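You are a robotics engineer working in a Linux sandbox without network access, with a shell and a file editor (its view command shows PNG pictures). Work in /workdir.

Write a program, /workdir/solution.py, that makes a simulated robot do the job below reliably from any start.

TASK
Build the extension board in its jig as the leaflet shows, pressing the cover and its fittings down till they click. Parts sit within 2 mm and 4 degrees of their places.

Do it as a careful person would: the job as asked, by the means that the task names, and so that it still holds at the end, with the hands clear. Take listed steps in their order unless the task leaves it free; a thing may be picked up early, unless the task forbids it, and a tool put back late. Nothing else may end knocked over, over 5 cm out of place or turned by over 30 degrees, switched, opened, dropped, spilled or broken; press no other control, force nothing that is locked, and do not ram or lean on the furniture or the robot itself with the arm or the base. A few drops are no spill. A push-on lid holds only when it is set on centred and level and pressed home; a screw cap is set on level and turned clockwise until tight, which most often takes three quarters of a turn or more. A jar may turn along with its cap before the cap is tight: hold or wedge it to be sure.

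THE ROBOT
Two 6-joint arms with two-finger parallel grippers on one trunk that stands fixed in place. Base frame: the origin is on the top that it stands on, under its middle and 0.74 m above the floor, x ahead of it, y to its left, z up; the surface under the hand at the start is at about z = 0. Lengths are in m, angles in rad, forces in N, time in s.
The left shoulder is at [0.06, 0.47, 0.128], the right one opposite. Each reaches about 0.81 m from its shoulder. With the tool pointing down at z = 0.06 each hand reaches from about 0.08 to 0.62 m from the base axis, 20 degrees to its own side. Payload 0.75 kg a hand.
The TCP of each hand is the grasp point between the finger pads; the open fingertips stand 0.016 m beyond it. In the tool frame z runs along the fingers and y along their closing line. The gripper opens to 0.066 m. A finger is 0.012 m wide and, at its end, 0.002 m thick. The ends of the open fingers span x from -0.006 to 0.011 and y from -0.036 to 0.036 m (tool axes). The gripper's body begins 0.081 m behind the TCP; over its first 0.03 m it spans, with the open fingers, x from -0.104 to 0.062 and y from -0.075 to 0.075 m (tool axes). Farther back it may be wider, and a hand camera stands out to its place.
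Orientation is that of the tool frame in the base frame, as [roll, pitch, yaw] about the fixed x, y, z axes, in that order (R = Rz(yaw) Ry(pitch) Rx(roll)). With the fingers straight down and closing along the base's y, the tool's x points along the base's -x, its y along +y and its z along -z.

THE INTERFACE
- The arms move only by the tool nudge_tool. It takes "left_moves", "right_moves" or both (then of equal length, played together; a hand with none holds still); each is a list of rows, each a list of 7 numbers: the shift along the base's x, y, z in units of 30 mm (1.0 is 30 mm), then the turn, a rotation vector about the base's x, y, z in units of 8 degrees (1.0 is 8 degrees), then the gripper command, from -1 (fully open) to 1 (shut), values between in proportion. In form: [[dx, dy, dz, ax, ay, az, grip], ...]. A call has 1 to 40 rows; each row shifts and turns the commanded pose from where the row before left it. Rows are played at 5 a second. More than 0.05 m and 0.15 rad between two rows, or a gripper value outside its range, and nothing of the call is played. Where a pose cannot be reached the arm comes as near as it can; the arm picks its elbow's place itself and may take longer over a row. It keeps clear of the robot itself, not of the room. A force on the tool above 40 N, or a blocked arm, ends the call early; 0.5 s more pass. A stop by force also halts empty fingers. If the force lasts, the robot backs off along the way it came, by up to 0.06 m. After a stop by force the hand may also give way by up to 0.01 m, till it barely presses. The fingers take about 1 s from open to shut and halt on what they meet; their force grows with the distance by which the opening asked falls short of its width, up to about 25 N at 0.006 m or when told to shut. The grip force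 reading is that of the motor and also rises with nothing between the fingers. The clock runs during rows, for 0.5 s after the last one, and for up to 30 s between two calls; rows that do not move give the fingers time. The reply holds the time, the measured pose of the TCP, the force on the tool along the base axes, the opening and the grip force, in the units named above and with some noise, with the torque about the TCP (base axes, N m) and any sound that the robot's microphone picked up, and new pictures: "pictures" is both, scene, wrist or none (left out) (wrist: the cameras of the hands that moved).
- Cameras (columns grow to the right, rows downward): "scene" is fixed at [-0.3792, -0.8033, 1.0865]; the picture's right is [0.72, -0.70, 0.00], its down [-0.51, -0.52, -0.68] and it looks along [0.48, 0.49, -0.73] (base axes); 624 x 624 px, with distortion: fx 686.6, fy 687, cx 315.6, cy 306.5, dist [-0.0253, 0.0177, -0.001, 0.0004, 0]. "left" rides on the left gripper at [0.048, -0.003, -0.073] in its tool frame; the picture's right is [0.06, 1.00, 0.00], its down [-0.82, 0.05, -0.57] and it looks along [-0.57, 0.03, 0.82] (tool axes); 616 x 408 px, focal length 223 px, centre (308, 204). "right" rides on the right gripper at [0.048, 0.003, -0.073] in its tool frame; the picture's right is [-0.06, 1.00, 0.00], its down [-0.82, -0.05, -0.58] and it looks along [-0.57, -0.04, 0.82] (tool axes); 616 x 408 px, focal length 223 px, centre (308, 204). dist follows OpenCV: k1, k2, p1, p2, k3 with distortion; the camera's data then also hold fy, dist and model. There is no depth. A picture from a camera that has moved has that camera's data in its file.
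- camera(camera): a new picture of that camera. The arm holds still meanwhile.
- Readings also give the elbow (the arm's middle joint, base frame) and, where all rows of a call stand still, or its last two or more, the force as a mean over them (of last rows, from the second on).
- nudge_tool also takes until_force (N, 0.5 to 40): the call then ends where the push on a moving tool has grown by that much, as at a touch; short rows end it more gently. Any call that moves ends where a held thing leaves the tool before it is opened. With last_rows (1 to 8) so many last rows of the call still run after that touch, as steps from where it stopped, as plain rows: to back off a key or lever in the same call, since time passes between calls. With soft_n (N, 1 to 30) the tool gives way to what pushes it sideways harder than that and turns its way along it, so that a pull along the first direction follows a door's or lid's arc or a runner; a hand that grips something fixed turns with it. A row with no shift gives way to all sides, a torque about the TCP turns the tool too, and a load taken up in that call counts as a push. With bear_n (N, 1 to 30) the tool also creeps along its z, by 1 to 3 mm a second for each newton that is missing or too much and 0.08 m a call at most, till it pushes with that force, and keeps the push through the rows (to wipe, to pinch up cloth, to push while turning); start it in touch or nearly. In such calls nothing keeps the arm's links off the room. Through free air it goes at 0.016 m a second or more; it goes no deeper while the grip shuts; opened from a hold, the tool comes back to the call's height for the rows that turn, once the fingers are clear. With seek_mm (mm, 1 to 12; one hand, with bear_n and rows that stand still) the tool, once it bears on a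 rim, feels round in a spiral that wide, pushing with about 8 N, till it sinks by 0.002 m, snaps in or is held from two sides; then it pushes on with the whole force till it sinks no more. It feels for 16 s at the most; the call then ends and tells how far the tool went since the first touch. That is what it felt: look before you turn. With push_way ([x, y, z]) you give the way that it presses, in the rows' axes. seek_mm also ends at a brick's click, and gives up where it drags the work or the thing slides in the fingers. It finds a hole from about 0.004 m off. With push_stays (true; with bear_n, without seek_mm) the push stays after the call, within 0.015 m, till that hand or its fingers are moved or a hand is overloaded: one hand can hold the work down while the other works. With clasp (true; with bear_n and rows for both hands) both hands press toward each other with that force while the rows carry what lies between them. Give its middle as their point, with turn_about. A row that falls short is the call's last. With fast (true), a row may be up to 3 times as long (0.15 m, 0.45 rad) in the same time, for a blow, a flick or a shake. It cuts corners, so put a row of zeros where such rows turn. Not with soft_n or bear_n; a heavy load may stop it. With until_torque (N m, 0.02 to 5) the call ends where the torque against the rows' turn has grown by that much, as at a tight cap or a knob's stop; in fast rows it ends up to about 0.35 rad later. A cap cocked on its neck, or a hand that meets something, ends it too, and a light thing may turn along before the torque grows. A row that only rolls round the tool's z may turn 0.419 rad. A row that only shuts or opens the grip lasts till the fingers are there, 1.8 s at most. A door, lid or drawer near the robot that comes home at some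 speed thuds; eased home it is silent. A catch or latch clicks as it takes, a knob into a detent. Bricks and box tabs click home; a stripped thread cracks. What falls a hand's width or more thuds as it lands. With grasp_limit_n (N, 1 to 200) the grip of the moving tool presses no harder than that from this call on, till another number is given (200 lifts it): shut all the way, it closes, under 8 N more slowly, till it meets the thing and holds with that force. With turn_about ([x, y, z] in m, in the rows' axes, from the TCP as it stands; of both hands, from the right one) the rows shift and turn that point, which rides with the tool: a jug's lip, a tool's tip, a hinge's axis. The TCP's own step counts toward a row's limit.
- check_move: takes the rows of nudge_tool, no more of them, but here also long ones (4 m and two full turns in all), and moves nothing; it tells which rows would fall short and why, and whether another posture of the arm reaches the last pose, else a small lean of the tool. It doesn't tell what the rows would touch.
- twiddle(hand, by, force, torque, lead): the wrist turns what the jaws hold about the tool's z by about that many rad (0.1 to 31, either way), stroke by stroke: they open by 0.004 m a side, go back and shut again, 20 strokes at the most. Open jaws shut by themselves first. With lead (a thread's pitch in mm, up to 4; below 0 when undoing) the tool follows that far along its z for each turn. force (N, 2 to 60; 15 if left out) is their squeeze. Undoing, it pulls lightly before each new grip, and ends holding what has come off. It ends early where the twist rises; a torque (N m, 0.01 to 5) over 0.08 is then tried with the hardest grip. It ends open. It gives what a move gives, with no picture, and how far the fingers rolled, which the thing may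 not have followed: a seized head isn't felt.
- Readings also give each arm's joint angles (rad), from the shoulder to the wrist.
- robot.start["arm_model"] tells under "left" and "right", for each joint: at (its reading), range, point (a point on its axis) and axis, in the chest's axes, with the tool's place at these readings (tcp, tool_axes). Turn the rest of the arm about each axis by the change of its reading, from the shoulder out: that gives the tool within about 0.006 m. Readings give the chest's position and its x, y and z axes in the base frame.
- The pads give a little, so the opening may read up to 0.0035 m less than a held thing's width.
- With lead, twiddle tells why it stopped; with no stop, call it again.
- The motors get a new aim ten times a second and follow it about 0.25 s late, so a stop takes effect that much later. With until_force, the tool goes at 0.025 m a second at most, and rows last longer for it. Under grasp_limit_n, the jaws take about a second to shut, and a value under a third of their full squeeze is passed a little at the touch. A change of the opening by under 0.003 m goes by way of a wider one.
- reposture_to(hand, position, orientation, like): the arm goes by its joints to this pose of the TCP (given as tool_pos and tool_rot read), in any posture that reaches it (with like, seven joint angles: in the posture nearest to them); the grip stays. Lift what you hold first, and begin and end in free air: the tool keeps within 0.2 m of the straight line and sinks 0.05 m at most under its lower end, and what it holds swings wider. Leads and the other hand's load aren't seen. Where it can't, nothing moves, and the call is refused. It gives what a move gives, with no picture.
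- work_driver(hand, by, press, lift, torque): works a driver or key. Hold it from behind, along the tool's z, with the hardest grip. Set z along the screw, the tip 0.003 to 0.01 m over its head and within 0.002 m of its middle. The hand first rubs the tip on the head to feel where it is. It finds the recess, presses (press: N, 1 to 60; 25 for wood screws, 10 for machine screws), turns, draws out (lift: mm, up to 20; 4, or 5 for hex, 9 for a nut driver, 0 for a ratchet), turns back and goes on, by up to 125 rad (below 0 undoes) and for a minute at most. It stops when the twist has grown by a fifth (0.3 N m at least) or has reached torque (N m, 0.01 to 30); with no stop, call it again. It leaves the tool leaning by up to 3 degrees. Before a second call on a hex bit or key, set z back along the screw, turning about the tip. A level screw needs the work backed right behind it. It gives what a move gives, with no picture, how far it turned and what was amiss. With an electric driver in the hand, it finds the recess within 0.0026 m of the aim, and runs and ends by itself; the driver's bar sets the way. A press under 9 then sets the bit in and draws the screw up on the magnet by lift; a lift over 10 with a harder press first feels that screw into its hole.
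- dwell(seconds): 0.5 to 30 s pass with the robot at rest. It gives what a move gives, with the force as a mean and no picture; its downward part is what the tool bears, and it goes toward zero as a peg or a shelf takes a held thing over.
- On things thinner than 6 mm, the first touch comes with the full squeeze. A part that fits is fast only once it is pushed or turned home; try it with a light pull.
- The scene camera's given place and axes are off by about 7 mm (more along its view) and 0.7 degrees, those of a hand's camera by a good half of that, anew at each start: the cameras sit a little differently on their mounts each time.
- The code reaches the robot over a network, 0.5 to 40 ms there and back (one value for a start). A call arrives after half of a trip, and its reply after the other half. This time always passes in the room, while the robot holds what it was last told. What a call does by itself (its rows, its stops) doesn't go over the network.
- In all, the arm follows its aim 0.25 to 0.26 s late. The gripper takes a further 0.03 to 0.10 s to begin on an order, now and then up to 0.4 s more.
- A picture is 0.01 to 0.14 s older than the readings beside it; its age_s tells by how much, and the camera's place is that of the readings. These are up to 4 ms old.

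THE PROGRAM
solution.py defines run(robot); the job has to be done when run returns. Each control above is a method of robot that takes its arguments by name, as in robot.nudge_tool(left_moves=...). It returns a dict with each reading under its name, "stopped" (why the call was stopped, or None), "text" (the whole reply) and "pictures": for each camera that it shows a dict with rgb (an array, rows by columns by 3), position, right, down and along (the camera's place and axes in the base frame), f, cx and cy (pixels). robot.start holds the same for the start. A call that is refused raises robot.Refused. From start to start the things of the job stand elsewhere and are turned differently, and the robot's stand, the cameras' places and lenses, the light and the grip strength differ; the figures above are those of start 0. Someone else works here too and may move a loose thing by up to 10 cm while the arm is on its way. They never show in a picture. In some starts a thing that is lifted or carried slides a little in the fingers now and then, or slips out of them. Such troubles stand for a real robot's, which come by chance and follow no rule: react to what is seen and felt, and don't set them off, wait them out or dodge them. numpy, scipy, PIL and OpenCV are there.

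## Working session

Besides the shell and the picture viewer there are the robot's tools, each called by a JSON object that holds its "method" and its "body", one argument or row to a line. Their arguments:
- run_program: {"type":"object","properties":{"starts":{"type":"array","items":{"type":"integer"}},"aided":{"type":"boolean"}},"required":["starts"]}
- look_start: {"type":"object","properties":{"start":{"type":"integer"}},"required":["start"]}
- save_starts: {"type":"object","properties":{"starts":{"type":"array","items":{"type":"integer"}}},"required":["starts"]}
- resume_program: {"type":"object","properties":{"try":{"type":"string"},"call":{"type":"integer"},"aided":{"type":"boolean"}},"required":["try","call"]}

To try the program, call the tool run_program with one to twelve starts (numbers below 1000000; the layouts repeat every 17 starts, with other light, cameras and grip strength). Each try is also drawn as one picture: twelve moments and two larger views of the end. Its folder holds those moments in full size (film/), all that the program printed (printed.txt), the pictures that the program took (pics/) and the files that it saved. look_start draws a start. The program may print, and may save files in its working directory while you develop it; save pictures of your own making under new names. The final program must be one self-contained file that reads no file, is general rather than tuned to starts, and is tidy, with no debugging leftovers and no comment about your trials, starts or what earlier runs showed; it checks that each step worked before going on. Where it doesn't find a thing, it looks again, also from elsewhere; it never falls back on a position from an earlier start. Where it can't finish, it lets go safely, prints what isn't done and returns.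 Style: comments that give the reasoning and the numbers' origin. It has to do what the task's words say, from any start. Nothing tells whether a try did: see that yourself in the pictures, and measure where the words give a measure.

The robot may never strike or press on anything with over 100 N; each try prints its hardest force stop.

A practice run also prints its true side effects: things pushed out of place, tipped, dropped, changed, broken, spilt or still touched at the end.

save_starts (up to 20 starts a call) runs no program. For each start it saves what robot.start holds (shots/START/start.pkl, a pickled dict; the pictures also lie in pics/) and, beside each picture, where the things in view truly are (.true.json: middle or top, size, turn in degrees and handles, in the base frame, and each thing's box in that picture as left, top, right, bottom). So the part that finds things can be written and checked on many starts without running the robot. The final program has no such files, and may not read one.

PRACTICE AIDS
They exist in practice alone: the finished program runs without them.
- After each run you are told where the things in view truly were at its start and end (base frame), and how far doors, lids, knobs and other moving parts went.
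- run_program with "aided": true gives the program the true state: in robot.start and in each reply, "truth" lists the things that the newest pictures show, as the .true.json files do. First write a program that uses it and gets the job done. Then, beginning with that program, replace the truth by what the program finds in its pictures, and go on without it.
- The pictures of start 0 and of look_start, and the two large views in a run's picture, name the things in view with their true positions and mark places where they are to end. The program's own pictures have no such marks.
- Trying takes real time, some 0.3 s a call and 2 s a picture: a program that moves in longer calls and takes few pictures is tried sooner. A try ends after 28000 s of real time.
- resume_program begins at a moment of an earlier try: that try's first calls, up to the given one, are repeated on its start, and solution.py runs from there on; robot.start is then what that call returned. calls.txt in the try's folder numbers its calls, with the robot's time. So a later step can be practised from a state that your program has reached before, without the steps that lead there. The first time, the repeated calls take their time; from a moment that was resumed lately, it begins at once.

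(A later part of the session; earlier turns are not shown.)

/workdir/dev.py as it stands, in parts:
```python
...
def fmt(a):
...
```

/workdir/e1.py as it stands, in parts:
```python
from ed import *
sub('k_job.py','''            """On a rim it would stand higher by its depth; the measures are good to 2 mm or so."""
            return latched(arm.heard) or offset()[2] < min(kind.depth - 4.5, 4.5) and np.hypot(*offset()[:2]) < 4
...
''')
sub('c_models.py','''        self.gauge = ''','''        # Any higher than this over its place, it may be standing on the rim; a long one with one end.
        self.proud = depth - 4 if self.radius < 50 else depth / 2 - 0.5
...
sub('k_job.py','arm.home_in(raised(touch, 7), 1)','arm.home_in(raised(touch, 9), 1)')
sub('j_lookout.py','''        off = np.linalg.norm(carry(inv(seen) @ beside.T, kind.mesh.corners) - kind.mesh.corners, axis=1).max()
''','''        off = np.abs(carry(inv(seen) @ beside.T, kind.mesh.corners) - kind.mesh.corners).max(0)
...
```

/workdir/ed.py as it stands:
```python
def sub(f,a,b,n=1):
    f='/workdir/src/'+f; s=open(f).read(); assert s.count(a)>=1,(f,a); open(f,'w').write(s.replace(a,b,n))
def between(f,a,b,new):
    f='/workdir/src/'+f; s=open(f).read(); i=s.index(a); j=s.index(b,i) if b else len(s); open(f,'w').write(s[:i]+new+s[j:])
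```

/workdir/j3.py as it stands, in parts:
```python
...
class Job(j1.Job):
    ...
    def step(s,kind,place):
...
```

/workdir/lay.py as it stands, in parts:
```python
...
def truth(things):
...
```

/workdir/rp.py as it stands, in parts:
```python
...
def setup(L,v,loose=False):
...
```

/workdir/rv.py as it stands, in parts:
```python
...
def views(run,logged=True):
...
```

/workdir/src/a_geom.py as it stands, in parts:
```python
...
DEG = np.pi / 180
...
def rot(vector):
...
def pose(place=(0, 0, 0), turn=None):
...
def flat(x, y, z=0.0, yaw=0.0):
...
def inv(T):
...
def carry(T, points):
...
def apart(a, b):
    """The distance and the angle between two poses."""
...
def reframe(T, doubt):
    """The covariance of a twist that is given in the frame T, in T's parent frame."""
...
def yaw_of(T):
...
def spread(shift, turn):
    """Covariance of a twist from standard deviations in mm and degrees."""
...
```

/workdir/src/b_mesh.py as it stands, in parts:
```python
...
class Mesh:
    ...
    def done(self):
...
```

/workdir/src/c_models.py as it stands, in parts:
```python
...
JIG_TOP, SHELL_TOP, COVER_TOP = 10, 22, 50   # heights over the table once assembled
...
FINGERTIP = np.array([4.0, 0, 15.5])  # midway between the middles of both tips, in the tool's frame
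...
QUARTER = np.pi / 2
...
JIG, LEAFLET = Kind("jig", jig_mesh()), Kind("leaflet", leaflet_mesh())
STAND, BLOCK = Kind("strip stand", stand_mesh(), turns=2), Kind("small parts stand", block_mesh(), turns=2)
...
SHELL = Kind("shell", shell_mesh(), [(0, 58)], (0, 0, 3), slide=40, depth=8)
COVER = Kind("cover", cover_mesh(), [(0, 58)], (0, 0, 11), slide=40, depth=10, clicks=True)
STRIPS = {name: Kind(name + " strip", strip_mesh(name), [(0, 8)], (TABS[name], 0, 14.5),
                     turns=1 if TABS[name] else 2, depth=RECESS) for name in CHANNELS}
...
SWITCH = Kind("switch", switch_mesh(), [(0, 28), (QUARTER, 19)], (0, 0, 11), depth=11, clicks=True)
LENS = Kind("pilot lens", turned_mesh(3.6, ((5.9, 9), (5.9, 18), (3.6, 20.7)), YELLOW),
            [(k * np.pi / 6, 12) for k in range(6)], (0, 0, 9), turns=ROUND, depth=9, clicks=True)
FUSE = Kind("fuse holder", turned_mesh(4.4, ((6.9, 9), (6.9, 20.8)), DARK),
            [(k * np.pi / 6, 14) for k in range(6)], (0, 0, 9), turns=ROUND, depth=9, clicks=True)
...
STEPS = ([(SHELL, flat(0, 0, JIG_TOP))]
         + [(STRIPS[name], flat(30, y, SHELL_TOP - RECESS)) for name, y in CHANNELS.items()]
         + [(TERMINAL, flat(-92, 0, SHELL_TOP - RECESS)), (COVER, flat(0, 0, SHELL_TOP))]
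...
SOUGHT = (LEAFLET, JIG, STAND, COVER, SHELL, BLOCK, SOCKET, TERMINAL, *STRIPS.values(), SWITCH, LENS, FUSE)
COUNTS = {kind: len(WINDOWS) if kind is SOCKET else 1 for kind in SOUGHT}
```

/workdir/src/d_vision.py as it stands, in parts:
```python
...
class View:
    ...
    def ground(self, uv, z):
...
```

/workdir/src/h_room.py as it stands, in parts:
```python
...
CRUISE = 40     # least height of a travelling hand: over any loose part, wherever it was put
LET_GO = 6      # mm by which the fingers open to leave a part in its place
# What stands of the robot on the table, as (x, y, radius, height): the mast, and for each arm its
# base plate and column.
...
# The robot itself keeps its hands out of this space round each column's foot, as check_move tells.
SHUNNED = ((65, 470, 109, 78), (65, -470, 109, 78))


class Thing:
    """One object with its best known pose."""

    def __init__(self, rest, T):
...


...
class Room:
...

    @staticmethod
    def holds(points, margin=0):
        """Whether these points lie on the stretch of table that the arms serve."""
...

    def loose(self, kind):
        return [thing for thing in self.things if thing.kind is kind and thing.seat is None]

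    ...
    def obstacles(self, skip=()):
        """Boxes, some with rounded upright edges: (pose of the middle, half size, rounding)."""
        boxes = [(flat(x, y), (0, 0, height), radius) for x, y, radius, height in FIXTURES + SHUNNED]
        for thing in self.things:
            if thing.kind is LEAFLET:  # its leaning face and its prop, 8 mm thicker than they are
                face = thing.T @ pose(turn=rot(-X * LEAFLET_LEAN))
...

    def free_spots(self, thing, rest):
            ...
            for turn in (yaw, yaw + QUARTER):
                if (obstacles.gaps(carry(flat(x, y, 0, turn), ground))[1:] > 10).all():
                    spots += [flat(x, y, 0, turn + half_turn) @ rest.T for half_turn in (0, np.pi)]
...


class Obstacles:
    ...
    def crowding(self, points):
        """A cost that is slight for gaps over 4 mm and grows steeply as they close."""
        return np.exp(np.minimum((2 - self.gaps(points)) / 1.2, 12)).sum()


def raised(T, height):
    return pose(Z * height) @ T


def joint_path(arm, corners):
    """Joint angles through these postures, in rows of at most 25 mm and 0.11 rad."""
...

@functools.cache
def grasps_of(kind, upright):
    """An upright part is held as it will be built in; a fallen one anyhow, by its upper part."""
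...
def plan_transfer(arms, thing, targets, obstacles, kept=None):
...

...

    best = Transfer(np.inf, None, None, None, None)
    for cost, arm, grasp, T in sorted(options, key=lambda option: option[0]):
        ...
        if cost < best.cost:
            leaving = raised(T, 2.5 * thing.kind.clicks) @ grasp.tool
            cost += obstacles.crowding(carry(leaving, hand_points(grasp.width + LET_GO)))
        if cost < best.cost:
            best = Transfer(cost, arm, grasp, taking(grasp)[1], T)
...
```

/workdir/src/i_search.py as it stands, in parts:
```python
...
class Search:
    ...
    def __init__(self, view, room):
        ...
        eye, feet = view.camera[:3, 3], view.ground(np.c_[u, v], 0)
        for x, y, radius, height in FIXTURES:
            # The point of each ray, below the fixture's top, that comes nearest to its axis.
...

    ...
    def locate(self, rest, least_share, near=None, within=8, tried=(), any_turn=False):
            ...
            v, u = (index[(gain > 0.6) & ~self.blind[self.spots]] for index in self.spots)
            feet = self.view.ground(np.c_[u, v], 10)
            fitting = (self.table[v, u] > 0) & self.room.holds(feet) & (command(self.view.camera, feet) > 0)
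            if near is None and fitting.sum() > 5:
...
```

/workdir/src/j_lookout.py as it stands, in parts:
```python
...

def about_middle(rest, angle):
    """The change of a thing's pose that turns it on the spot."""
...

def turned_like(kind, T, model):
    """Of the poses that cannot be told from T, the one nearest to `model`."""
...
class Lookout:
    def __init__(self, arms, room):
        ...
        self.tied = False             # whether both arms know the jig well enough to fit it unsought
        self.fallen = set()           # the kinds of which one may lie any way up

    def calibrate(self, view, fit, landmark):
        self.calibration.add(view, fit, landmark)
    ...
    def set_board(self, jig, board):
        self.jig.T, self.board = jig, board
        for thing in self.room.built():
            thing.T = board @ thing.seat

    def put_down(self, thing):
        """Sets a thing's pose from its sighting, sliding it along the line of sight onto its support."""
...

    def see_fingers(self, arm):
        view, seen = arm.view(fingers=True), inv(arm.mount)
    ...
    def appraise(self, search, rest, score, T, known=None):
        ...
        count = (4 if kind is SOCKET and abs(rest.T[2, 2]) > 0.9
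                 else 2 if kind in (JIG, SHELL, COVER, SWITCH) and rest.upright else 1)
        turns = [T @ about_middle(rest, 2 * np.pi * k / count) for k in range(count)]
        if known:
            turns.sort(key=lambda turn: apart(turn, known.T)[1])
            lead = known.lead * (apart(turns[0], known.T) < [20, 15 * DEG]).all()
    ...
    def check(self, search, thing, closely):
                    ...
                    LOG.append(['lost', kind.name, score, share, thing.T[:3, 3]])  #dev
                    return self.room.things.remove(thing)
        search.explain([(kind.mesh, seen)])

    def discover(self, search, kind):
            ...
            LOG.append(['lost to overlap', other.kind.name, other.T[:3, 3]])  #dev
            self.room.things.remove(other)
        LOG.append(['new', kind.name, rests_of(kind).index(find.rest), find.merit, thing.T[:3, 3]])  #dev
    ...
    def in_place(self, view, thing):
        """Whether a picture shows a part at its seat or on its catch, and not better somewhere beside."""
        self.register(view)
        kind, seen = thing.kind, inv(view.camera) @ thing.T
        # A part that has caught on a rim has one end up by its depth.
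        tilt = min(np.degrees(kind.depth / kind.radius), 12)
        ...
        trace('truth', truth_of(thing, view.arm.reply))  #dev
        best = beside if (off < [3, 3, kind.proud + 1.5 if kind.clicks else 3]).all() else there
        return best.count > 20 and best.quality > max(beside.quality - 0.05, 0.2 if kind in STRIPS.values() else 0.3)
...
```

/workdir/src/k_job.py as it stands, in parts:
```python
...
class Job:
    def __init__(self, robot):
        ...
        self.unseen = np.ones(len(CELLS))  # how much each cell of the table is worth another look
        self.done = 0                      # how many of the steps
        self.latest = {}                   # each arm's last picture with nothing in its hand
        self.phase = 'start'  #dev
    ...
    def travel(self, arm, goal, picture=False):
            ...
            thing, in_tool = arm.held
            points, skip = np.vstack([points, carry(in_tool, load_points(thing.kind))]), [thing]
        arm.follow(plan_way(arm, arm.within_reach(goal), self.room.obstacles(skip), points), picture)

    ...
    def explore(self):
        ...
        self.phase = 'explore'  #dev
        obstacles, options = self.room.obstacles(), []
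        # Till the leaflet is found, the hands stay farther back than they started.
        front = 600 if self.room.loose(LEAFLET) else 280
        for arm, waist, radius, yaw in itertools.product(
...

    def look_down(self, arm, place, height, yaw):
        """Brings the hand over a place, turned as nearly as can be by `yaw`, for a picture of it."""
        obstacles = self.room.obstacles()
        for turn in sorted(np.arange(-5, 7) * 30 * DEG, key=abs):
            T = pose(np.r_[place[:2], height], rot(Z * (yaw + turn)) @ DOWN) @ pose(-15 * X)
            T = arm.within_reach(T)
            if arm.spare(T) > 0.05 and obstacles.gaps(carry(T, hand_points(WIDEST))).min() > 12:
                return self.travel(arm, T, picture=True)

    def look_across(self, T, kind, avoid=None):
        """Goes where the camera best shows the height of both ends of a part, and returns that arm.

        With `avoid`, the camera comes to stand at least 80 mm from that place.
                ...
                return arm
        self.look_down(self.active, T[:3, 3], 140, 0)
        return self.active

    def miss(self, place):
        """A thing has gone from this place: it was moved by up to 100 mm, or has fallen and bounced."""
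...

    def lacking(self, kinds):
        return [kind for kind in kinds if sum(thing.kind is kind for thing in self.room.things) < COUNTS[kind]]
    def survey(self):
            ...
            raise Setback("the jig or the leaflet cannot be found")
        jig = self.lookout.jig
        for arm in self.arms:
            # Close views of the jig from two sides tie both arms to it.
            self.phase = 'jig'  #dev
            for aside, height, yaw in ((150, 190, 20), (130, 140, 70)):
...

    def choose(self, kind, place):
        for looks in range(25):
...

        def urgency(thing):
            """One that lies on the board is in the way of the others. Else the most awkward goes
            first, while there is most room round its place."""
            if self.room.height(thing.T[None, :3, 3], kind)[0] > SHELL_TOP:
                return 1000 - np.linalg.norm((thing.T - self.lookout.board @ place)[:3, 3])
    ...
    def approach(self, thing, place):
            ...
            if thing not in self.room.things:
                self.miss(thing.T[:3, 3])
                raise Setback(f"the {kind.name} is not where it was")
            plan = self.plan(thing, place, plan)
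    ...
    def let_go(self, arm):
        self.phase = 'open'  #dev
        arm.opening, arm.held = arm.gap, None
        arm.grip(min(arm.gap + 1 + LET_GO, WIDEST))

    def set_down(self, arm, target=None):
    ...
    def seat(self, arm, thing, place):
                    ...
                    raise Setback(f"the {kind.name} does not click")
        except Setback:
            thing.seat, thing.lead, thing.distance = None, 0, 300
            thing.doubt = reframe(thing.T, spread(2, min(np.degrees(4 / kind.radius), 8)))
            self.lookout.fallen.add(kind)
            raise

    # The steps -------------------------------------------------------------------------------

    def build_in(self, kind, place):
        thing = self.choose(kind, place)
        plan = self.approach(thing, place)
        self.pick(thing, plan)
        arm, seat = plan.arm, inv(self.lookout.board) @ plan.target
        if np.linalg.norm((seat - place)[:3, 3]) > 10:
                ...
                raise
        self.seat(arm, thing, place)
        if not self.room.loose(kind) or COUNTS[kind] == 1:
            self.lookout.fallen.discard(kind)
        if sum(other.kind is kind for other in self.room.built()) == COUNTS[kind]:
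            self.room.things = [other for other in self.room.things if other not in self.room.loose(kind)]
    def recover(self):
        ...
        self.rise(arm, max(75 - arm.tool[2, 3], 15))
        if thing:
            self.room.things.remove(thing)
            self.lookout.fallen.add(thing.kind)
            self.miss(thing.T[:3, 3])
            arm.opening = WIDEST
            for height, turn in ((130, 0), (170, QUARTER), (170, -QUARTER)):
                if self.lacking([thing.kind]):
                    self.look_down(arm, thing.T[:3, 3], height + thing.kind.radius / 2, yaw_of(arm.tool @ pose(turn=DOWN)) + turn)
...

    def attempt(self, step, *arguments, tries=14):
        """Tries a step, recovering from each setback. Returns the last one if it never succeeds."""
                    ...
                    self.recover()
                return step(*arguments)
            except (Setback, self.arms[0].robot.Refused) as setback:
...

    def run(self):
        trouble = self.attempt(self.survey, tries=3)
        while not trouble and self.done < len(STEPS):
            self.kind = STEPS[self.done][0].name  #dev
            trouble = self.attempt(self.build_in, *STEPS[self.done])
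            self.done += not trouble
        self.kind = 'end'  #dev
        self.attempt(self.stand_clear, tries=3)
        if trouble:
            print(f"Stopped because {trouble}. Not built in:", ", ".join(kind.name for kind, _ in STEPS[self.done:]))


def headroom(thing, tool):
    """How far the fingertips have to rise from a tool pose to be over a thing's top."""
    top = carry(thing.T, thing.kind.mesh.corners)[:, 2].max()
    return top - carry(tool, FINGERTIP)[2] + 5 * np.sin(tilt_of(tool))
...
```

```bash
cd /workdir && grep -n "holds(\|LET_GO\|things.remove\|about_middle\|self.done" src/*.py | grep -v "arm.holds\|self.holds()" && cat > e28.py <<'E'
from ed import *
# bench
sub('h_room.py','''LET_GO = 6      # mm by which the fingers open to leave a part in its place
''','')
sub('h_room.py','''SHUNNED = ((65, 470, 109, 78), (65, -470, 109, 78))
''','''SHUNNED = ((65, 470, 109, 78), (65, -470, 109, 78))
# The jig is part of the bench, so the bench is given in its frame, as (middle, half size): the top,
# the wall behind it and the lamp's posts at its far corners.
BENCH = (0, 30), (600, 400)
UPRIGHTS = (((0, 480), (1500, 50)), ((610, 380), (50, 15)), ((-610, 380), (50, 15)))
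''')
between('h_room.py','    @staticmethod\n    def holds','    def loose','''    def holds(self, points, margin=5):
        """Whether these points lie on the bench, within the stretch that the arms serve."""
        held = (np.abs(points[:, :2] - (320, 0)) < (350, 740)).all(1)
        for jig in self.loose(JIG):
            held &= (np.abs(carry(inv(jig.T), points[:, :3])[:, :2] - BENCH[0]) + margin < BENCH[1]).all(1)
        return held

''')
sub('h_room.py','''        for thing in self.things:
            if thing.kind is LEAFLET:  # its''','''        boxes += [(jig.T @ flat(*middle), (*half, 900), 0) for jig in self.loose(JIG) for middle, half in UPRIGHTS]
        for thing in self.things:
            if thing.kind is LEAFLET:  # its''')
sub('h_room.py','''                if (obstacles.gaps(carry(flat(x, y, 0, turn), ground))[1:] > 10).all():''','''                points = carry(flat(x, y, 0, turn), ground)
                if (obstacles.gaps(points)[1:] > 10).all() and self.holds(points, 60).all():''')
# openings
sub('h_room.py','''        return np.exp(np.minimum((2 - self.gaps(points)) / 1.2, 12)).sum()
''','''        return np.exp(np.minimum((2 - self.gaps(points)) / 1.2, 12)).sum()

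    def opening(self, tool, width):
        """(cost, opening) of the fingers round a part: they like 8 mm a side and make do with 3.5."""
        openings = [(penalty, min(width + extra, WIDEST)) for extra, penalty in ((16, 0), (12, 0.1), (7, 0.7))]
        return min((penalty + self.crowding(carry(tool, hand_points(opening))), opening)
                   for penalty, opening in openings)
''')
between('h_room.py','    @functools.cache\n    def taking','    best = Transfer','''    taking = functools.cache(lambda grasp: obstacles.opening(thing.T @ grasp.tool, grasp.width))
''')
sub('h_room.py','''            leaving = raised(T, 2.5 * thing.kind.clicks) @ grasp.tool
            cost += obstacles.crowding(carry(leaving, hand_points(grasp.width + LET_GO)))
''','''            cost += obstacles.opening(raised(T, 2.5 * thing.kind.clicks) @ grasp.tool, grasp.width)[0]
''')
# turns
between('j_lookout.py','def about_middle','def turned_like','''def about_grip(rest, angle):
    """The change of a thing's pose that turns it on the spot, about its middle or a strip's tab."""
    pivot = carry(rest.T, rest.kind.grip_at)
    return inv(rest.T) @ pose(pivot, rot(Z * angle)) @ pose(-pivot) @ rest.T


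''')
sub('j_lookout.py','''                 else 2 if kind in (JIG, SHELL, COVER, SWITCH) and rest.upright else 1)
        turns = [T @ about_middle(''','''                 else 2 if rest.upright and kind.turns == 1 and kind is not LEAFLET else 1)
        turns = [T @ about_grip(''')
# forgetting
sub('j_lookout.py','''        self.fallen = set()           # the kinds of which one may lie any way up
''','''        self.fallen = set()           # the kinds of which one may lie any way up
        self.gone = {}                # for a kind, the pose at which one was lost sight of
''')
sub('j_lookout.py','''    def see_fingers(''','''    def forget(self, thing):
        self.room.things.remove(thing)
        self.gone[thing.kind] = thing.T

    def see_fingers(''')
sub('j_lookout.py','return self.room.things.remove(thing)','return self.forget(thing)')
sub('j_lookout.py','''            self.room.things.remove(other)''','''            self.forget(other)''')
sub('j_lookout.py','''        self.register(view)
        kind, seen = thing.kind, inv(view.camera) @ thing.T
''','''        self.register(view)
        kind, seen = thing.kind, inv(view.camera) @ thing.T
''')
sub('j_lookout.py','''        best = beside if''','''        # A strip can wedge leaning in its channel, which puts the top of its tab 3 mm aside.
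        if kind in STRIPS.values() and abs(carry(inv(seen) @ beside.T, kind.grip_at + 8 * Z)[1]) > 1.8:
            return False
        best = beside if''')
sub('c_models.py','''COUNTS = {''','''RACKS = {LENS: BLOCK, FUSE: BLOCK, **{strip: STAND for strip in STRIPS.values()}}
COUNTS = {''')
# job
f='k_job.py'
sub(f,'''        self.done = 0                      # how many of the steps
''','''        self.disturbed = False             # whether a mishap with a part may have hit others
''')
sub(f,'''            points, skip = np.vstack([points, carry(in_tool, load_points(thing.kind))]), [thing]
''','''            # It may pivot between the pads on the way, and the end of a long part then hangs low.
            load, skip = carry(in_tool, load_points(thing.kind)) - FINGERTIP, [thing]
            points = np.vstack([points] + [load @ rot(Y * angle * DEG) + FINGERTIP for angle in (-16, 0, 16)])
''')
sub(f,'''        obstacles, options = self.room.obstacles(), []
        # Till''','''        obstacles, options = self.room.obstacles(), []
        self.unseen *= self.room.holds(CELLS)
        # Till''')
between(f,'    def miss(','    def lacking','''    def hunt(self, kind, T):
        """Looks closely for a missing part round a pose, from up to three sides."""
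        # It may have been moved by up to 100 mm from there, or have fallen and bounced.
        distance = np.linalg.norm((CELLS - T[:3, 3])[:, :2], axis=1)
        self.unseen = np.maximum(self.unseen, 0.02 + 5 * np.exp(-0.5 * (distance / 80) ** 2))
        arm = min(self.arms, key=lambda arm: np.linalg.norm(arm.shoulder - T[:3, 3]) - 100 * (arm is self.active))
        for height, turn in ((110, QUARTER), (130, 0), (170, -QUARTER)):
            if self.lacking([kind]):
                self.phase = 'hunt'  #dev
                arm.opening = WIDEST
                self.look(self.look_down(arm, T[:3, 3], height + kind.radius / 2, yaw_of(T) + turn))

    def find(self, kind):
        """The loose parts of a kind. A missing one is sought where it was, in its rack, then all over."""
        if kind in self.lookout.gone:
            self.hunt(kind, self.lookout.gone.pop(kind))
        for rack in self.room.loose(RACKS.get(kind)):
            self.hunt(kind, rack.T)
        for looks in range(25):
            things = sorted(self.room.loose(kind), key=lambda thing: -thing.merit)[:COUNTS[kind]]
            if things and (looks > 8 or not self.lacking([kind])):
                return things
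            if looks == 2:
                self.lookout.fallen.add(kind)
            self.explore()
        raise Setback(f"the {kind.name} cannot be found")

''')
between(f,'    def look_down(','    def look_across','''    def look_down(self, arm, place, height, yaw):
        """Brings the hand over a place, turned as nearly as can be by `yaw`, and returns its arm."""
        obstacles = self.room.obstacles()
        for turn in sorted(np.arange(-5, 7) * 30 * DEG, key=abs):
            T = pose(np.r_[place[:2], height], rot(Z * (yaw + turn)) @ DOWN) @ pose(-15 * X)
            T = arm.within_reach(T)
            if arm.spare(T) > 0.05 and obstacles.gaps(carry(T, hand_points(WIDEST))).min() > 12:
                self.travel(arm, T, picture=True)
                break
        return arm

''')
sub(f,'''        self.look_down(self.active, T[:3, 3], 140, 0)
        return self.active
''','''        return self.look_down(self.active, T[:3, 3], 140, 0)
''')
sub(f,'''        jig = self.lookout.jig
''','''        jig = self.lookout.jig
        self.room.things = [thing for thing in self.room.things
                            if not thing.kind.grips or self.room.holds(thing.T[None, :3, 3])]
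''')
between(f,'    def choose(','        def urgency','''    def on_board(self, thing):
        return self.room.height(thing.T[None, :3, 3], thing.kind)[0] > SHELL_TOP - 2

    def choose(self, kind, place):
        things = self.find(kind)

''')
sub(f,'if self.room.height(thing.T[None, :3, 3], kind)[0] > SHELL_TOP:','if self.on_board(thing):')
sub(f,'''                self.miss(thing.T[:3, 3])
                raise Setback(f"the {kind.name} is not''','''                raise Setback(f"the {kind.name} is not''')
sub(f,'''                self.room.things.remove(thing)
                self.miss(thing.T[:3, 3])
                raise Setback(f"the {kind.name} cannot be taken''','''                self.lookout.forget(thing)
                raise Setback(f"the {kind.name} cannot be taken''')
sub(f,'''                self.room.things.remove(thing)
        raise Setback(f"the pictures''','''                self.lookout.forget(thing)
        raise Setback(f"the pictures''')
sub(f,'''        arm.opening, arm.held = arm.gap, None
        arm.grip(min(arm.gap + 1 + LET_GO, WIDEST))
''','''        obstacles = self.room.obstacles(arm.held[:1] if arm.held else ())
        arm.opening, arm.held = arm.gap, None
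        arm.grip(obstacles.opening(arm.tool, round(arm.gap + 1))[1])
''')
between(f,'        except Setback:\n            thing.seat, thing.lead','    # The steps','''        except Setback:
            self.lookout.unseat(thing)
            raise

    def inspect(self):
        """Strips and terminal block only lie in the shell, so a knock may have moved any of them."""
        for thing in self.room.built()[::-1]:
            if thing.kind is not SHELL and not self.verify(self.active, thing):
                self.lookout.unseat(thing)
                raise Setback(f"the {thing.kind.name} has come out of its place")

''')
sub('j_lookout.py','''    def see_fingers(''','''    def unseat(self, thing):
        """A part is not at its place after all, but probably lies tilted close by."""
        thing.seat, thing.lead, thing.distance = None, 0, 300
        thing.doubt = reframe(thing.T, spread(2, min(np.degrees(4 / thing.kind.radius), 8)))
        self.fallen.add(thing.kind)

    def see_fingers(''')
between(f,'    def build_in(','        arm, seat = plan.arm','''    def pending(self):
        """The steps whose places are still empty."""
        return [(kind, place) for kind, place in STEPS if not any(
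            thing.kind is kind and apart(thing.seat, place)[0] < 1 for thing in self.room.built())]

    def build_in(self):
        """Does the first step that is still to be done."""
        kind, place = self.pending()[0]
        self.kind = kind.name  #dev
        thing = self.choose(kind, place)
        if self.room.loose(COVER) or self.lacking([COVER]):
            if (kind is COVER or self.disturbed) and not self.on_board(thing):
                self.inspect()
                self.disturbed = False
        # A cover that has failed to go on is put aside, to show what is under it.
        plan = self.approach(thing, None if kind is COVER and self.on_board(thing) else place)
        self.disturbed, before = True, self.disturbed
        self.pick(thing, plan)
''')
sub(f,'''        self.seat(arm, thing, place)
        if not self.room.loose(kind)''','''        self.seat(arm, thing, place)
        self.disturbed = before
        self.lookout.gone.pop(kind, None) if COUNTS[kind] == 1 else None
        if not self.room.loose(kind)''')
sub(f,'''        self.lookout.gone.pop(kind, None) if COUNTS[kind] == 1 else None
''','')
between(f,'''        if thing:
            self.room.things.remove(thing)''','    def attempt','''        if thing:
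            self.lookout.forget(thing)
            self.lookout.fallen.add(thing.kind)
        else:
            self.look(arm)

''')
sub(f,'def attempt(self, step, *arguments, tries=14):','def attempt(self, step, tries):')
sub(f,'return step(*arguments)','return step()')
between(f,'    def run(self):','\n\ndef headroom','''    def run(self):
        trouble = self.attempt(self.survey, 3)
        for _ in range(len(STEPS) + 6):  # a few may have to be done again
            if self.pending() and not trouble:
                self.kind = self.pending()[0][0].name  #dev
                trouble = self.attempt(self.build_in, 14)
        self.kind = 'end'  #dev
        self.attempt(self.stand_clear, 3)
        if self.pending():
            print(f"Stopped because {trouble or 'parts keep coming out'}.",
                  "Not built in:", ", ".join(kind.name for kind, _ in self.pending()))
''')
E
python e28.py && grep -n "def yaw_of" -A4 src/a_geom.py; cat build.py; cat rp.py
```

```text
src/f_arm.py:93:    def holds(self):
src/h_room.py:9:LET_GO = 6      # mm by which the fingers open to leave a part in its place
src/h_room.py:75:    def holds(points, margin=0):
src/h_room.py:289:            cost += obstacles.crowding(carry(leaving, hand_points(grasp.width + LET_GO)))
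src/i_search.py:171:            fitting = (self.table[v, u] > 0) & self.room.holds(feet) & (command(self.view.camera, feet) > 0)
src/i_search.py:189:            places = places[self.room.holds(places) & (command(self.view.camera, places, rest.radius) > 0)]
src/j_lookout.py:8:def about_middle(rest, angle):
src/j_lookout.py:120:        turns = [T @ about_middle(rest, 2 * np.pi * k / count) for k in range(count)]
src/j_lookout.py:196:                    return self.room.things.remove(thing)
src/j_lookout.py:225:            self.room.things.remove(other)
src/k_job.py:16:        self.done = 0                      # how many of the steps
src/k_job.py:199:                self.room.things.remove(thing)
src/k_job.py:226:                self.room.things.remove(thing)
src/k_job.py:259:        arm.grip(min(arm.gap + 1 + LET_GO, WIDEST))
src/k_job.py:410:            self.room.things.remove(thing)
src/k_job.py:448:        while not trouble and self.done < len(STEPS):
src/k_job.py:449:            self.kind = STEPS[self.done][0].name  #dev
src/k_job.py:450:            trouble = self.attempt(self.build_in, *STEPS[self.done])
src/k_job.py:451:            self.done += not trouble
src/k_job.py:455:            print(f"Stopped because {trouble}. Not built in:", ", ".join(kind.name for kind, _ in STEPS[self.done:]))
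71:def yaw_of(T):
72-    return np.arctan2(T[1, 0] - T[0, 1], T[0, 0] + T[1, 1])
73-
74-
75-def tilt_of(T):
import glob,sys
out=[]
for i,f in enumerate(sorted(glob.glob('/workdir/src/[a-z]_*.py'))):
    s=open(f).read(); out.append((s.split('#<\n',1)[1] if i else s).strip('\n'))
s='\n\n\n'.join(out)+'\n'
if len(sys.argv)>1 and sys.argv[1]=='dev': s="import sys; sys.path.insert(0,'/workdir')\n"+s
else: s=''.join(l for l in s.splitlines(True) if not l.rstrip().endswith('#dev'))
compile(s,'solution.py','exec'); open('/workdir/solution.py','w').write(s); print(len(s.splitlines()),'lines')
"""rp.py OUT RUN...: fresh discovery in every free-handed view, labelled by the truth"""
import sys,pickle; from rv import *
import j_lookout as J
from j_lookout import *
NAMES={k.name:k for k in SOUGHT}
def setup(L,v,loose=False):
    note=L[min(v.i+1,len(L)-1)][3]; room=Room(); arms=[v.arm,v.arm]; lo=Lookout(arms,room)
    lo.calibrate=lambda *a:None; lo.register=lambda v:None; lo.put_down=lambda t:setattr(t,'T',v.camera@t.sighting[2]); lo.calibration.covariance=np.diag(np.r_[np.tile(np.r_[[.002]*6,.5,.5,.5,[.002]*3,.3,.001,.001],2),.5,.5,.002]**2)
    for n,T,seat in note[2]:
        k=NAMES[n]
        if seat is not None or not k.grips or loose:
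            t=Thing(rests_of(k)[0],T); t.seat=seat; t.distance=50; room.things.append(t)
            if k is JIG: lo.jig=t; lo.tied=True
    return lo
def one(L,v,rows,run):
    lo=setup(L,v)
    if not lo.tied: return
    got=[]; J.trace=lambda *e:got.append(e); LOG.clear()
    s=lo.observe(v); tr=[(k,T) for k,T in truth(v.reply.get('truth') or []) if k.grips]
    for e in got:
        if e[0] in('fit','reject') and NAMES[e[1]].grips:
            k=NAMES[e[1]]; true=any(kk is k and np.linalg.norm((T[:3,3]-e[7])[:2])<16 for kk,T in tr)
            rows.append((run,v.i,e[0],e[1],true,*e[3:7],np.linalg.norm(e[7]-v.camera[:3,3]),e[7]))
    for k,T in tr:
        if any(t.kind is k and np.linalg.norm((t.T-T)[:2,3])<16 for t in lo.room.things) or T[2,3]>8: continue
        rest=rests_of(k)[0]; pl=rest.place(T)[None]; sh=s.pixels(rest,pl)[1].mean(); c=command(v.camera,pl,rest.radius)[0]
        if sh>(.9 if k.radius<60 else .7) and c>.5: rows.append((run,v.i,'missed',k.name,True,sh,c,0,0,np.linalg.norm(T[:3,3]-v.camera[:3,3]),T[:3,3]))
if __name__=='__main__':
    rows=[]
    for run in sys.argv[2:]:
        L=dev.load(run); n=0
        for v in views(run):
            if v.note and v.note[1] in('explore','hover','close','side','recover','jig') and v.reply.get('truth') and v.i>12 and n<45: n+=1; one(L,v,rows,run)
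    pickle.dump(rows,open(sys.argv[1],'wb'))
```

```bash
cd /workdir && export OMP_NUM_THREADS=1; cat > e29.py <<'E'
from ed import *
between('j_lookout.py','    def put_down(','    def forget','''    def grounded(self, kind, T, camera):
        """The pose of an upright thing, slid along the line of sight onto what is under it."""
        sight = carry(T, np.r_[kind.grip_at[:2], min(kind.top, 20)]) - camera[:3, 3]
        foot = self.room.height(T[None, :3, 3], kind)[0]
        return flat(*(T[:3, 3] + sight * (foot - T[2, 3]) / sight[2]), yaw_of(T))

    def put_down(self, thing):
        """Sets a thing's pose from its sighting, by the present calibration."""
        arm, q, seen = thing.sighting
        camera = arm.tool_at(q) @ arm.mount
        thing.T = self.grounded(thing.kind, camera @ seen, camera) if thing.doubt is None else camera @ seen

''')
sub('j_lookout.py','''        if known:
            turns.sort(''','''        if rest.upright:
            turns = [self.grounded(kind, turn, search.view.camera) for turn in turns]
        if known:
            turns.sort(''')
f='k_job.py'
between(f,'        if self.room.loose(COVER) or self.lacking','        arm, seat = plan.arm','''        uncovered = not any(other.kind is COVER for other in self.room.built())
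        if uncovered and (kind is COVER or self.mishandled) and not self.on_board(thing):
            self.inspect()
        # A cover that has failed to go on is put aside, to show what is under it.
        plan = self.approach(thing, None if kind is COVER and self.on_board(thing) else place)
        self.mishandled += 1
        self.pick(thing, plan)
''')
sub(f,'        self.disturbed = before\n','        self.mishandled -= 1\n')
sub(f,'''        self.disturbed = False             # whether a mishap with a part may have hit others
''','''        self.mishandled = 0                # parts taken but not seated since the last inspection
''')
sub(f,'self.room.built()[::-1]:','self.room.built():')
sub(f,'''has come out of its place")
''','''has come out of its place")
        self.mishandled = 0
''')
E
python e29.py; python build.py dev; python w2.py 027_start33 0 0 616 408 1 2 137 138 edges
```

```text
2300 lines
```

View /workdir/v/a.png

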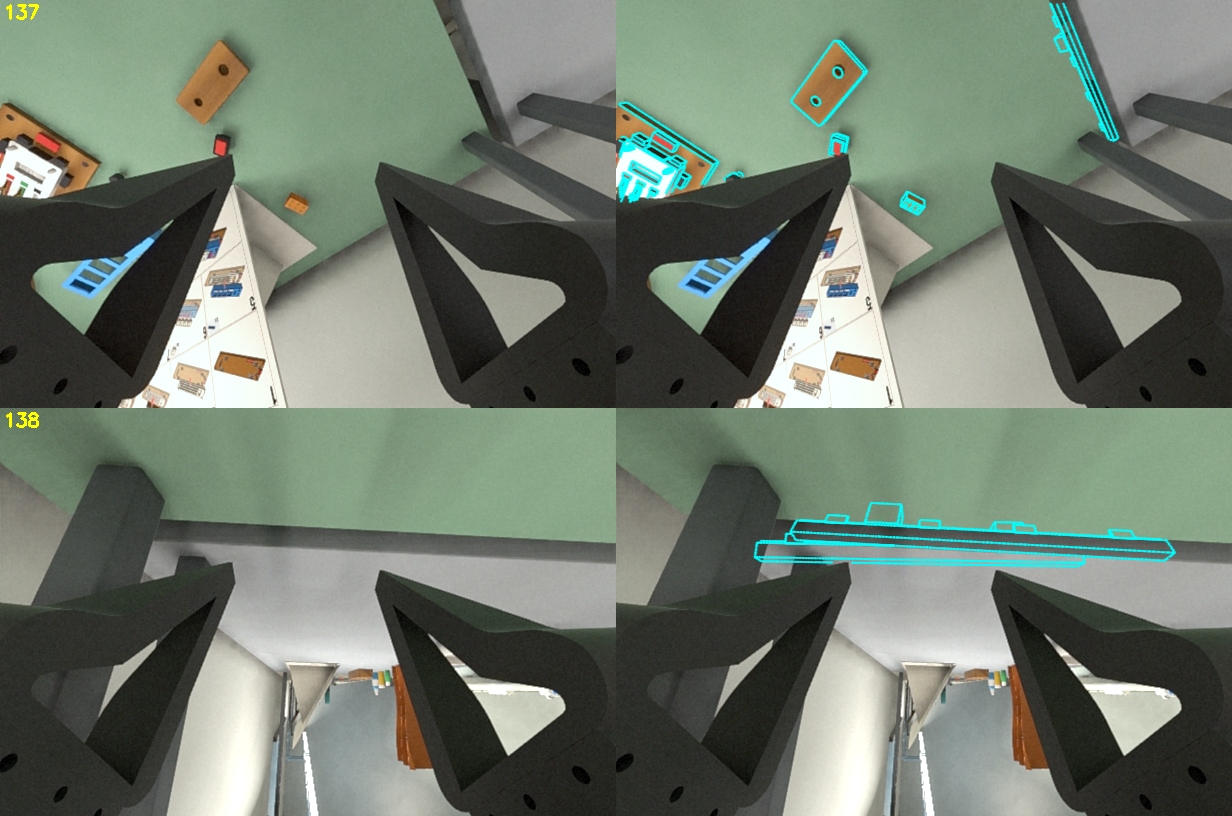

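```bash
cd /workdir && export OMP_NUM_THREADS=1; cat > e30.py <<'E'
from ed import *
between('h_room.py','# The jig is part of the bench','\n\nclass Thing','''# The jig is part of the bench, which is therefore given in its frame: the middle and half size of the
# top and of the wall behind it, and the lamps' posts at its far corners.
BENCH, WALL = ((0, 30), (600, 400)), ((0, 480), (1500, 50))
POSTS = ((575, 380), (-575, 380), (-645, 380))
''')
sub('h_room.py','''        boxes = [(flat(x, y), (0, 0, height), radius) for x, y, radius, height in FIXTURES + SHUNNED]
        boxes += [(jig.T @ flat(*middle), (*half, 900), 0) for jig in self.loose(JIG) for middle, half in UPRIGHTS]
''','''        boxes = [(flat(x, y), (0, 0, height), radius) for x, y, radius, height in self.fixtures() + SHUNNED]
        boxes += [(jig.T @ flat(*WALL[0]), (*WALL[1], 900), 0) for jig in self.loose(JIG)]
''')
sub('h_room.py','''    def loose(''','''    def fixtures(self):
        return FIXTURES + tuple((*carry(jig.T, [x, y, 0])[:2], 18, 900) for jig in self.loose(JIG) for x, y in POSTS)

    def loose(''')
sub('h_room.py','def holds(self, points, margin=5)','def holds(self, points, margin=10)')
sub('i_search.py','in FIXTURES:','in room.fixtures():')
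sub('i_search.py','''            feet = self.view.ground(np.c_[u, v], 10)
''','''            feet = self.view.ground(np.c_[u, v], 0)
''')
E
python e30.py; sed -n 1,85p src/a_geom.py | grep -n "def carry" -A4; cat rs.py; cat > z13.py <<'E'
import sys; from rp import *
run=sys.argv[1]; L=dev.load(run)
for v in views(run):
    if v.i in map(int,sys.argv[2:]):
        lo=setup(L,v); lo.fallen={STRIPS['black']} if run.endswith('33') else set(); got=[]; J.trace=lambda *e:got.append(e); LOG.clear(); lo.observe(v)
        print(v.i,[dev.fmt(e) for e in got if 'strip' in e[1] and 'stand' not in e[1]])
E
python z13.py 027_start33 109 137 138 143 146 147; python z13.py 027_start32 22 28 52 53
```

```text
38:def carry(T, points):
39-    return np.asarray(points, float) @ T[:3, :3].T + T[:3, 3]
40-
41-
42-def rotvec(R):
import pickle,sys,numpy as np
R=pickle.load(open('v/r0.pkl','rb'))+pickle.load(open('v/r1.pkl','rb'))
for k in sorted({r[3] for r in R}):
    S=[r for r in R if r[3]==k]; c=lambda a,t:[r for r in S if r[2]==a and r[4]==t]
    f=lambda l,n:' '.join('%s/%d(%.2f,%.2f,d%.0f)'%(r[0][2]+r[0][-2:],r[1],r[5],r[6],r[9]) for r in l[:n])
    T=c('fit',True)
    print(k,'ok',len(T),'score',np.percentile([r[5] for r in T],[5,50]).round(2),'q',np.percentile([r[6] for r in T],[5,50]).round(2),'false',len(c('fit',False)),'rej',len(c('reject',True)),'miss',len(c('missed',True)))
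    if len(sys.argv)>1:
        for nm,l in(('F',c('fit',False)),('R',c('reject',True)),('M',c('missed',True)),('near',sorted(c('reject',False),key=lambda r:-r[5]-2*r[6])[:3])):
            if l: print('   ',nm,f(l,int(sys.argv[1])))
109 []
137 []
138 []
143 []
146 ['(reject black strip 2 0.31 0.15 151 1.87 [562.9 289.9 22.7])', '(reject black strip 2 0.33 0.26 182 3.51 [593.2 344.5 22.7])']
147 []
22 ['(fit red strip 0 0.45 0.22 332 1.78 [283.2 -325.7 4.7])', '(new red strip 0 0.72 [281.6 -324.5 5.1])']
28 []
52 ['(fit red strip 0 0.54 0.13 375 0.22 [282.3 -325.1 5.2])', '(new red strip 0 0.72 [282.2 -323.3 5.4])', '(fit green strip 0 0.69 0.35 418 7.11 [138.7 -313.4 0.0])', '(new green strip 0 1.08 [138.8 -312.9 -0.2])']
53 ['(reject red strip 0 0.48 0.11 369 0.23 [282.0 -320.6 5.2])', '(reject green strip 0 0.35 0.06 404 1.26 [152.2 -304.0 0.0])']
```

```bash
cd /workdir && export OMP_NUM_THREADS=1; cat > z14.py <<'E'
import sys; from rp import *
run=sys.argv[1]; L=dev.load(run); ims=[]; k=NAMES[sys.argv[2]]
for v in views(run):
    if v.i in map(int,sys.argv[3:]):
        lo=setup(L,v); J.trace=lambda *e:None; s=lo.observe(v)
        T=[T for kk,T in truth(v.reply['truth']) if kk is k][0]
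        st=[t for t in lo.room.things if t.kind is STAND][0]; ST=[T for kk,T in truth(v.reply['truth']) if kk is STAND][0]
        T=st.T@inv(turned_like(STAND,ST,st.T))@T
        scene=[(STAND.mesh,inv(v.camera)@st.T)]
        f=fit_body(v,k.body,inv(v.camera)@T,spread((2,1,.5),(.5,.3,.3)),scene); print(f.quality,f.count,dev.tw(inv(T)@v.camera@f.T).round(1))
        roi=(250,0,370,280); sc=3
        ims.append(overlay(v,[],sc,roi))
        r=cv2.resize(np.clip(255*(render(v,scene+[(k.mesh,f.T)])/255)**.8,0,255).astype(np.uint8),None,fx=sc,fy=sc,interpolation=cv2.INTER_CUBIC); x0,y0,x1,y1=[int(a*sc) for a in roi]; ims.append(r[y0:y1,x0:x1])
tile(ims,4,'v/a.png')
E
python z14.py 027_start32 "red strip" 52 53
```

```text
0.14971782788729868 375 [ 0.2 -0.5  0.1  0.  -0.1 -0. ]
0.13859861697514977 465 [ 0.  -0.2  0.3  0.   0.1 -0. ]
```

View /workdir/v/a.png

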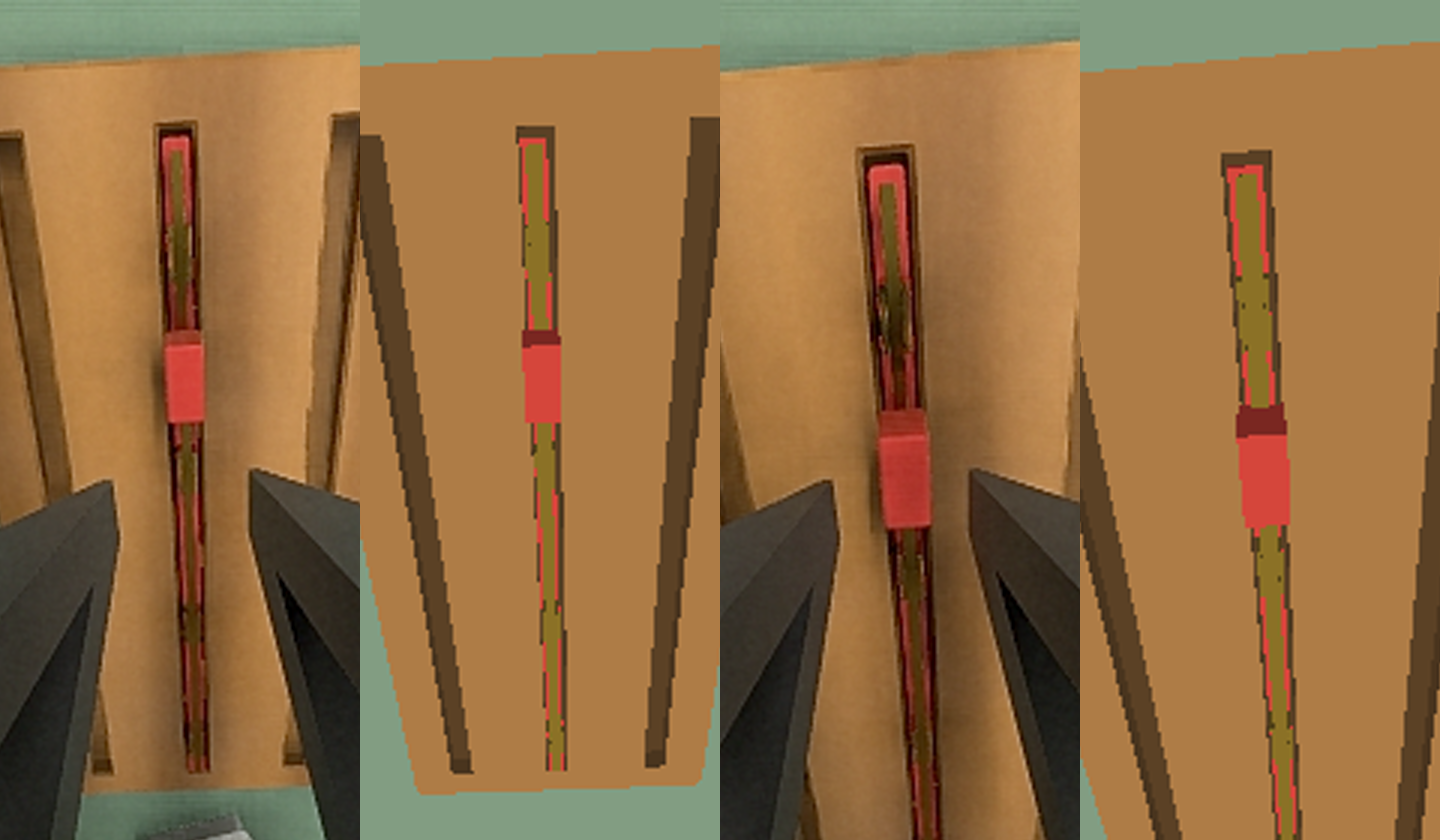

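```bash
cd /workdir && export OMP_NUM_THREADS=1; cat > z15.py <<'E'
"""collect close views of strips"""
import sys,glob; from rp import *
S=[]
for d in sorted(glob.glob('runs/027*')):
    run=d[5:]; L=dev.load(run)
    for v in views(run):
        if not v.note or 'strip' not in v.note[0] or v.note[1] not in('hover','close','verify') or v.i+1>=len(L): continue
        k=NAMES[v.note[0]]; note=L[v.i+1][3]; tr=[T for kk,T in truth(v.reply['truth']) if kk is k]
        ts=[(T,s) for n,T,s in note[2] if n==k.name]
        tl=[t['tilt'] for t in v.reply['truth'] if t['name']==dev.NAMES[k.name]]
        if not tr or not ts or tl[0]>1: continue
        T,s=ts[0]
        if np.linalg.norm((T-tr[0])[:2,3])>12: T=T@about_grip(rests_of(k)[0],np.pi)
        if np.linalg.norm((T-tr[0])[:2,3])>12: continue
        others=[(n,inv(v.camera)@TT) for n,TT,ss in note[2] if n!=k.name and n!='leaflet' and np.linalg.norm((TT-T)[:2,3])<200]
        f=fit_body(v,k.body,inv(v.camera)@T,spread((1,1,.5),(.5,.3,.3)),[(NAMES[n].mesh,TT) for n,TT in others])
        where='shell' if s is not None else 'stand' if T[2,3]>3 else 'table'
        v.arm=v.reply=v.note=None; v.rgb=v.rgb.astype(np.float16)
        S.append((run,v.i,k.name,where,v,f.T,others,f.quality))
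pickle.dump(S,open('v/strips.pkl','wb'))
for w in('table','stand','shell'):
    for n in('red','green','black'): print(w,n,np.round(sorted(s[7] for s in S if s[3]==w and n in s[2]),2))
E
python z15.py; cat src/b_mesh.py | sed -n 20,85p
```

```text
table red [0.42 0.42 0.45 0.49 0.51 0.56 0.57 0.57]
table green [0.27 0.32 0.33 0.33 0.36 0.38 0.38 0.39 0.39 0.41 0.45 0.45]
table black [0.23 0.23 0.28 0.29 0.32 0.35 0.39 0.4  0.4  0.41 0.42 0.43 0.44 0.45 0.47]
stand red [0.13 0.15 0.21 0.22 0.24 0.24 0.25 0.26 0.27 0.29 0.31 0.31]
stand green [0.35 0.38 0.38 0.39 0.4  0.41 0.43 0.49]
stand black [0.22 0.25 0.27 0.28 0.31 0.39]
shell red [0.3  0.35 0.36 0.38 0.39 0.4  0.42 0.42 0.47]
shell green [0.34 0.39 0.4  0.4  0.43 0.44 0.44 0.48 0.49 0.5 ]
shell black [0.22 0.31 0.34 0.34 0.4  0.4  0.4  0.41 0.41 0.48]
    return np.c_[x + radius * np.cos(angles), y + radius * np.sin(angles), np.full(sides, z)]


class Mesh:
    """Convex coloured faces, some with convex holes, their edges, and a box round each solid."""

    def __init__(self, gloss=0.0):
        self.faces, self.colours, self.blocks = [], [], []
        self.gloss = gloss  # how brightly its upright faces mirror the table

    def face(self, outline, colour, holes=()):
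        self.faces.append([np.asarray(outline, float), *holes])
        self.colours.append(colour)

    def skin(self, rings, colour):
        """Walls between outlines. Going upward they face out, going downward they line a hole."""
        for low, high in zip(rings, rings[1:]):
            for i in range(len(low)):
                self.face([low[i - 1], low[i], high[i], high[i - 1]], colour)

    def solid(self, rings, colour, holes=()):
        self.face(rings[0][::-1], colour)
        self.skin(rings, colour)
        self.face(rings[-1], colour, holes)
        self.blocks.append((np.vstack(rings).min(0), np.vstack(rings).max(0)))

    def mark(self, outline, colour):
        """A flat patch of colour. Its outline is returned, to be cut out of the face round it."""
        self.face(outline, colour)
        return outline

    def pit(self, outline, depth, wall, floor=None):
        """Lines a hole. Its outline is returned, to be cut out of the face round it."""
        self.skin([outline, outline - [0, 0, depth]], wall)
        if floor is not None:
            self.face(outline - [0, 0, depth], floor)
        return outline

    def box(self, length, width, bottom, top, colour, x=0.0, y=0.0):
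        self.solid([oblong(length, width, z, x, y) for z in (bottom, top)], colour)

    def done(self):
        self.colours = np.array(self.colours, float)
        outlines = [rings[0] for rings in self.faces]
        normals = np.array([np.cross(o, np.roll(o, -1, 0)).sum(0) for o in outlines])
        self.normals = normals / np.linalg.norm(normals, axis=1)[:, None]
        self.anchors = np.array([o[0] for o in outlines])
        rings = [ring for face in self.faces for ring in face]
        self.corners = np.vstack(rings)
        self.successors = np.vstack([np.roll(ring, -1, 0) for ring in rings])
        bounds = np.cumsum([0] + [len(ring) for ring in rings])
        spans = iter(zip(bounds, bounds[1:]))
        self.spans = [[slice(*next(spans)) for _ in face] for face in self.faces]
        self.starts = np.array([span[0].start for span in self.spans])
        shared = {}
        for f, span in enumerate(self.spans):
            for i in range(span[0].start, span[-1].stop):
                ends = (tuple(self.corners[i].round(3)), tuple(self.successors[i].round(3)))
                shared.setdefault(frozenset(ends), []).append((i, f))
        self.edges = np.array([users[0][0] for users in shared.values()])
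        self.sides = np.array([(users[0][1], users[-1][1]) for users in shared.values()])
        a, b = self.sides.T
        self.sharp = ((a == b) | ((self.normals[a] * self.normals[b]).sum(1) < 0.8)
                      | (self.colours[a] != self.colours[b]).any(1))
        self.low, self.high = self.corners.min(0), self.corners.max(0)
        return self
```

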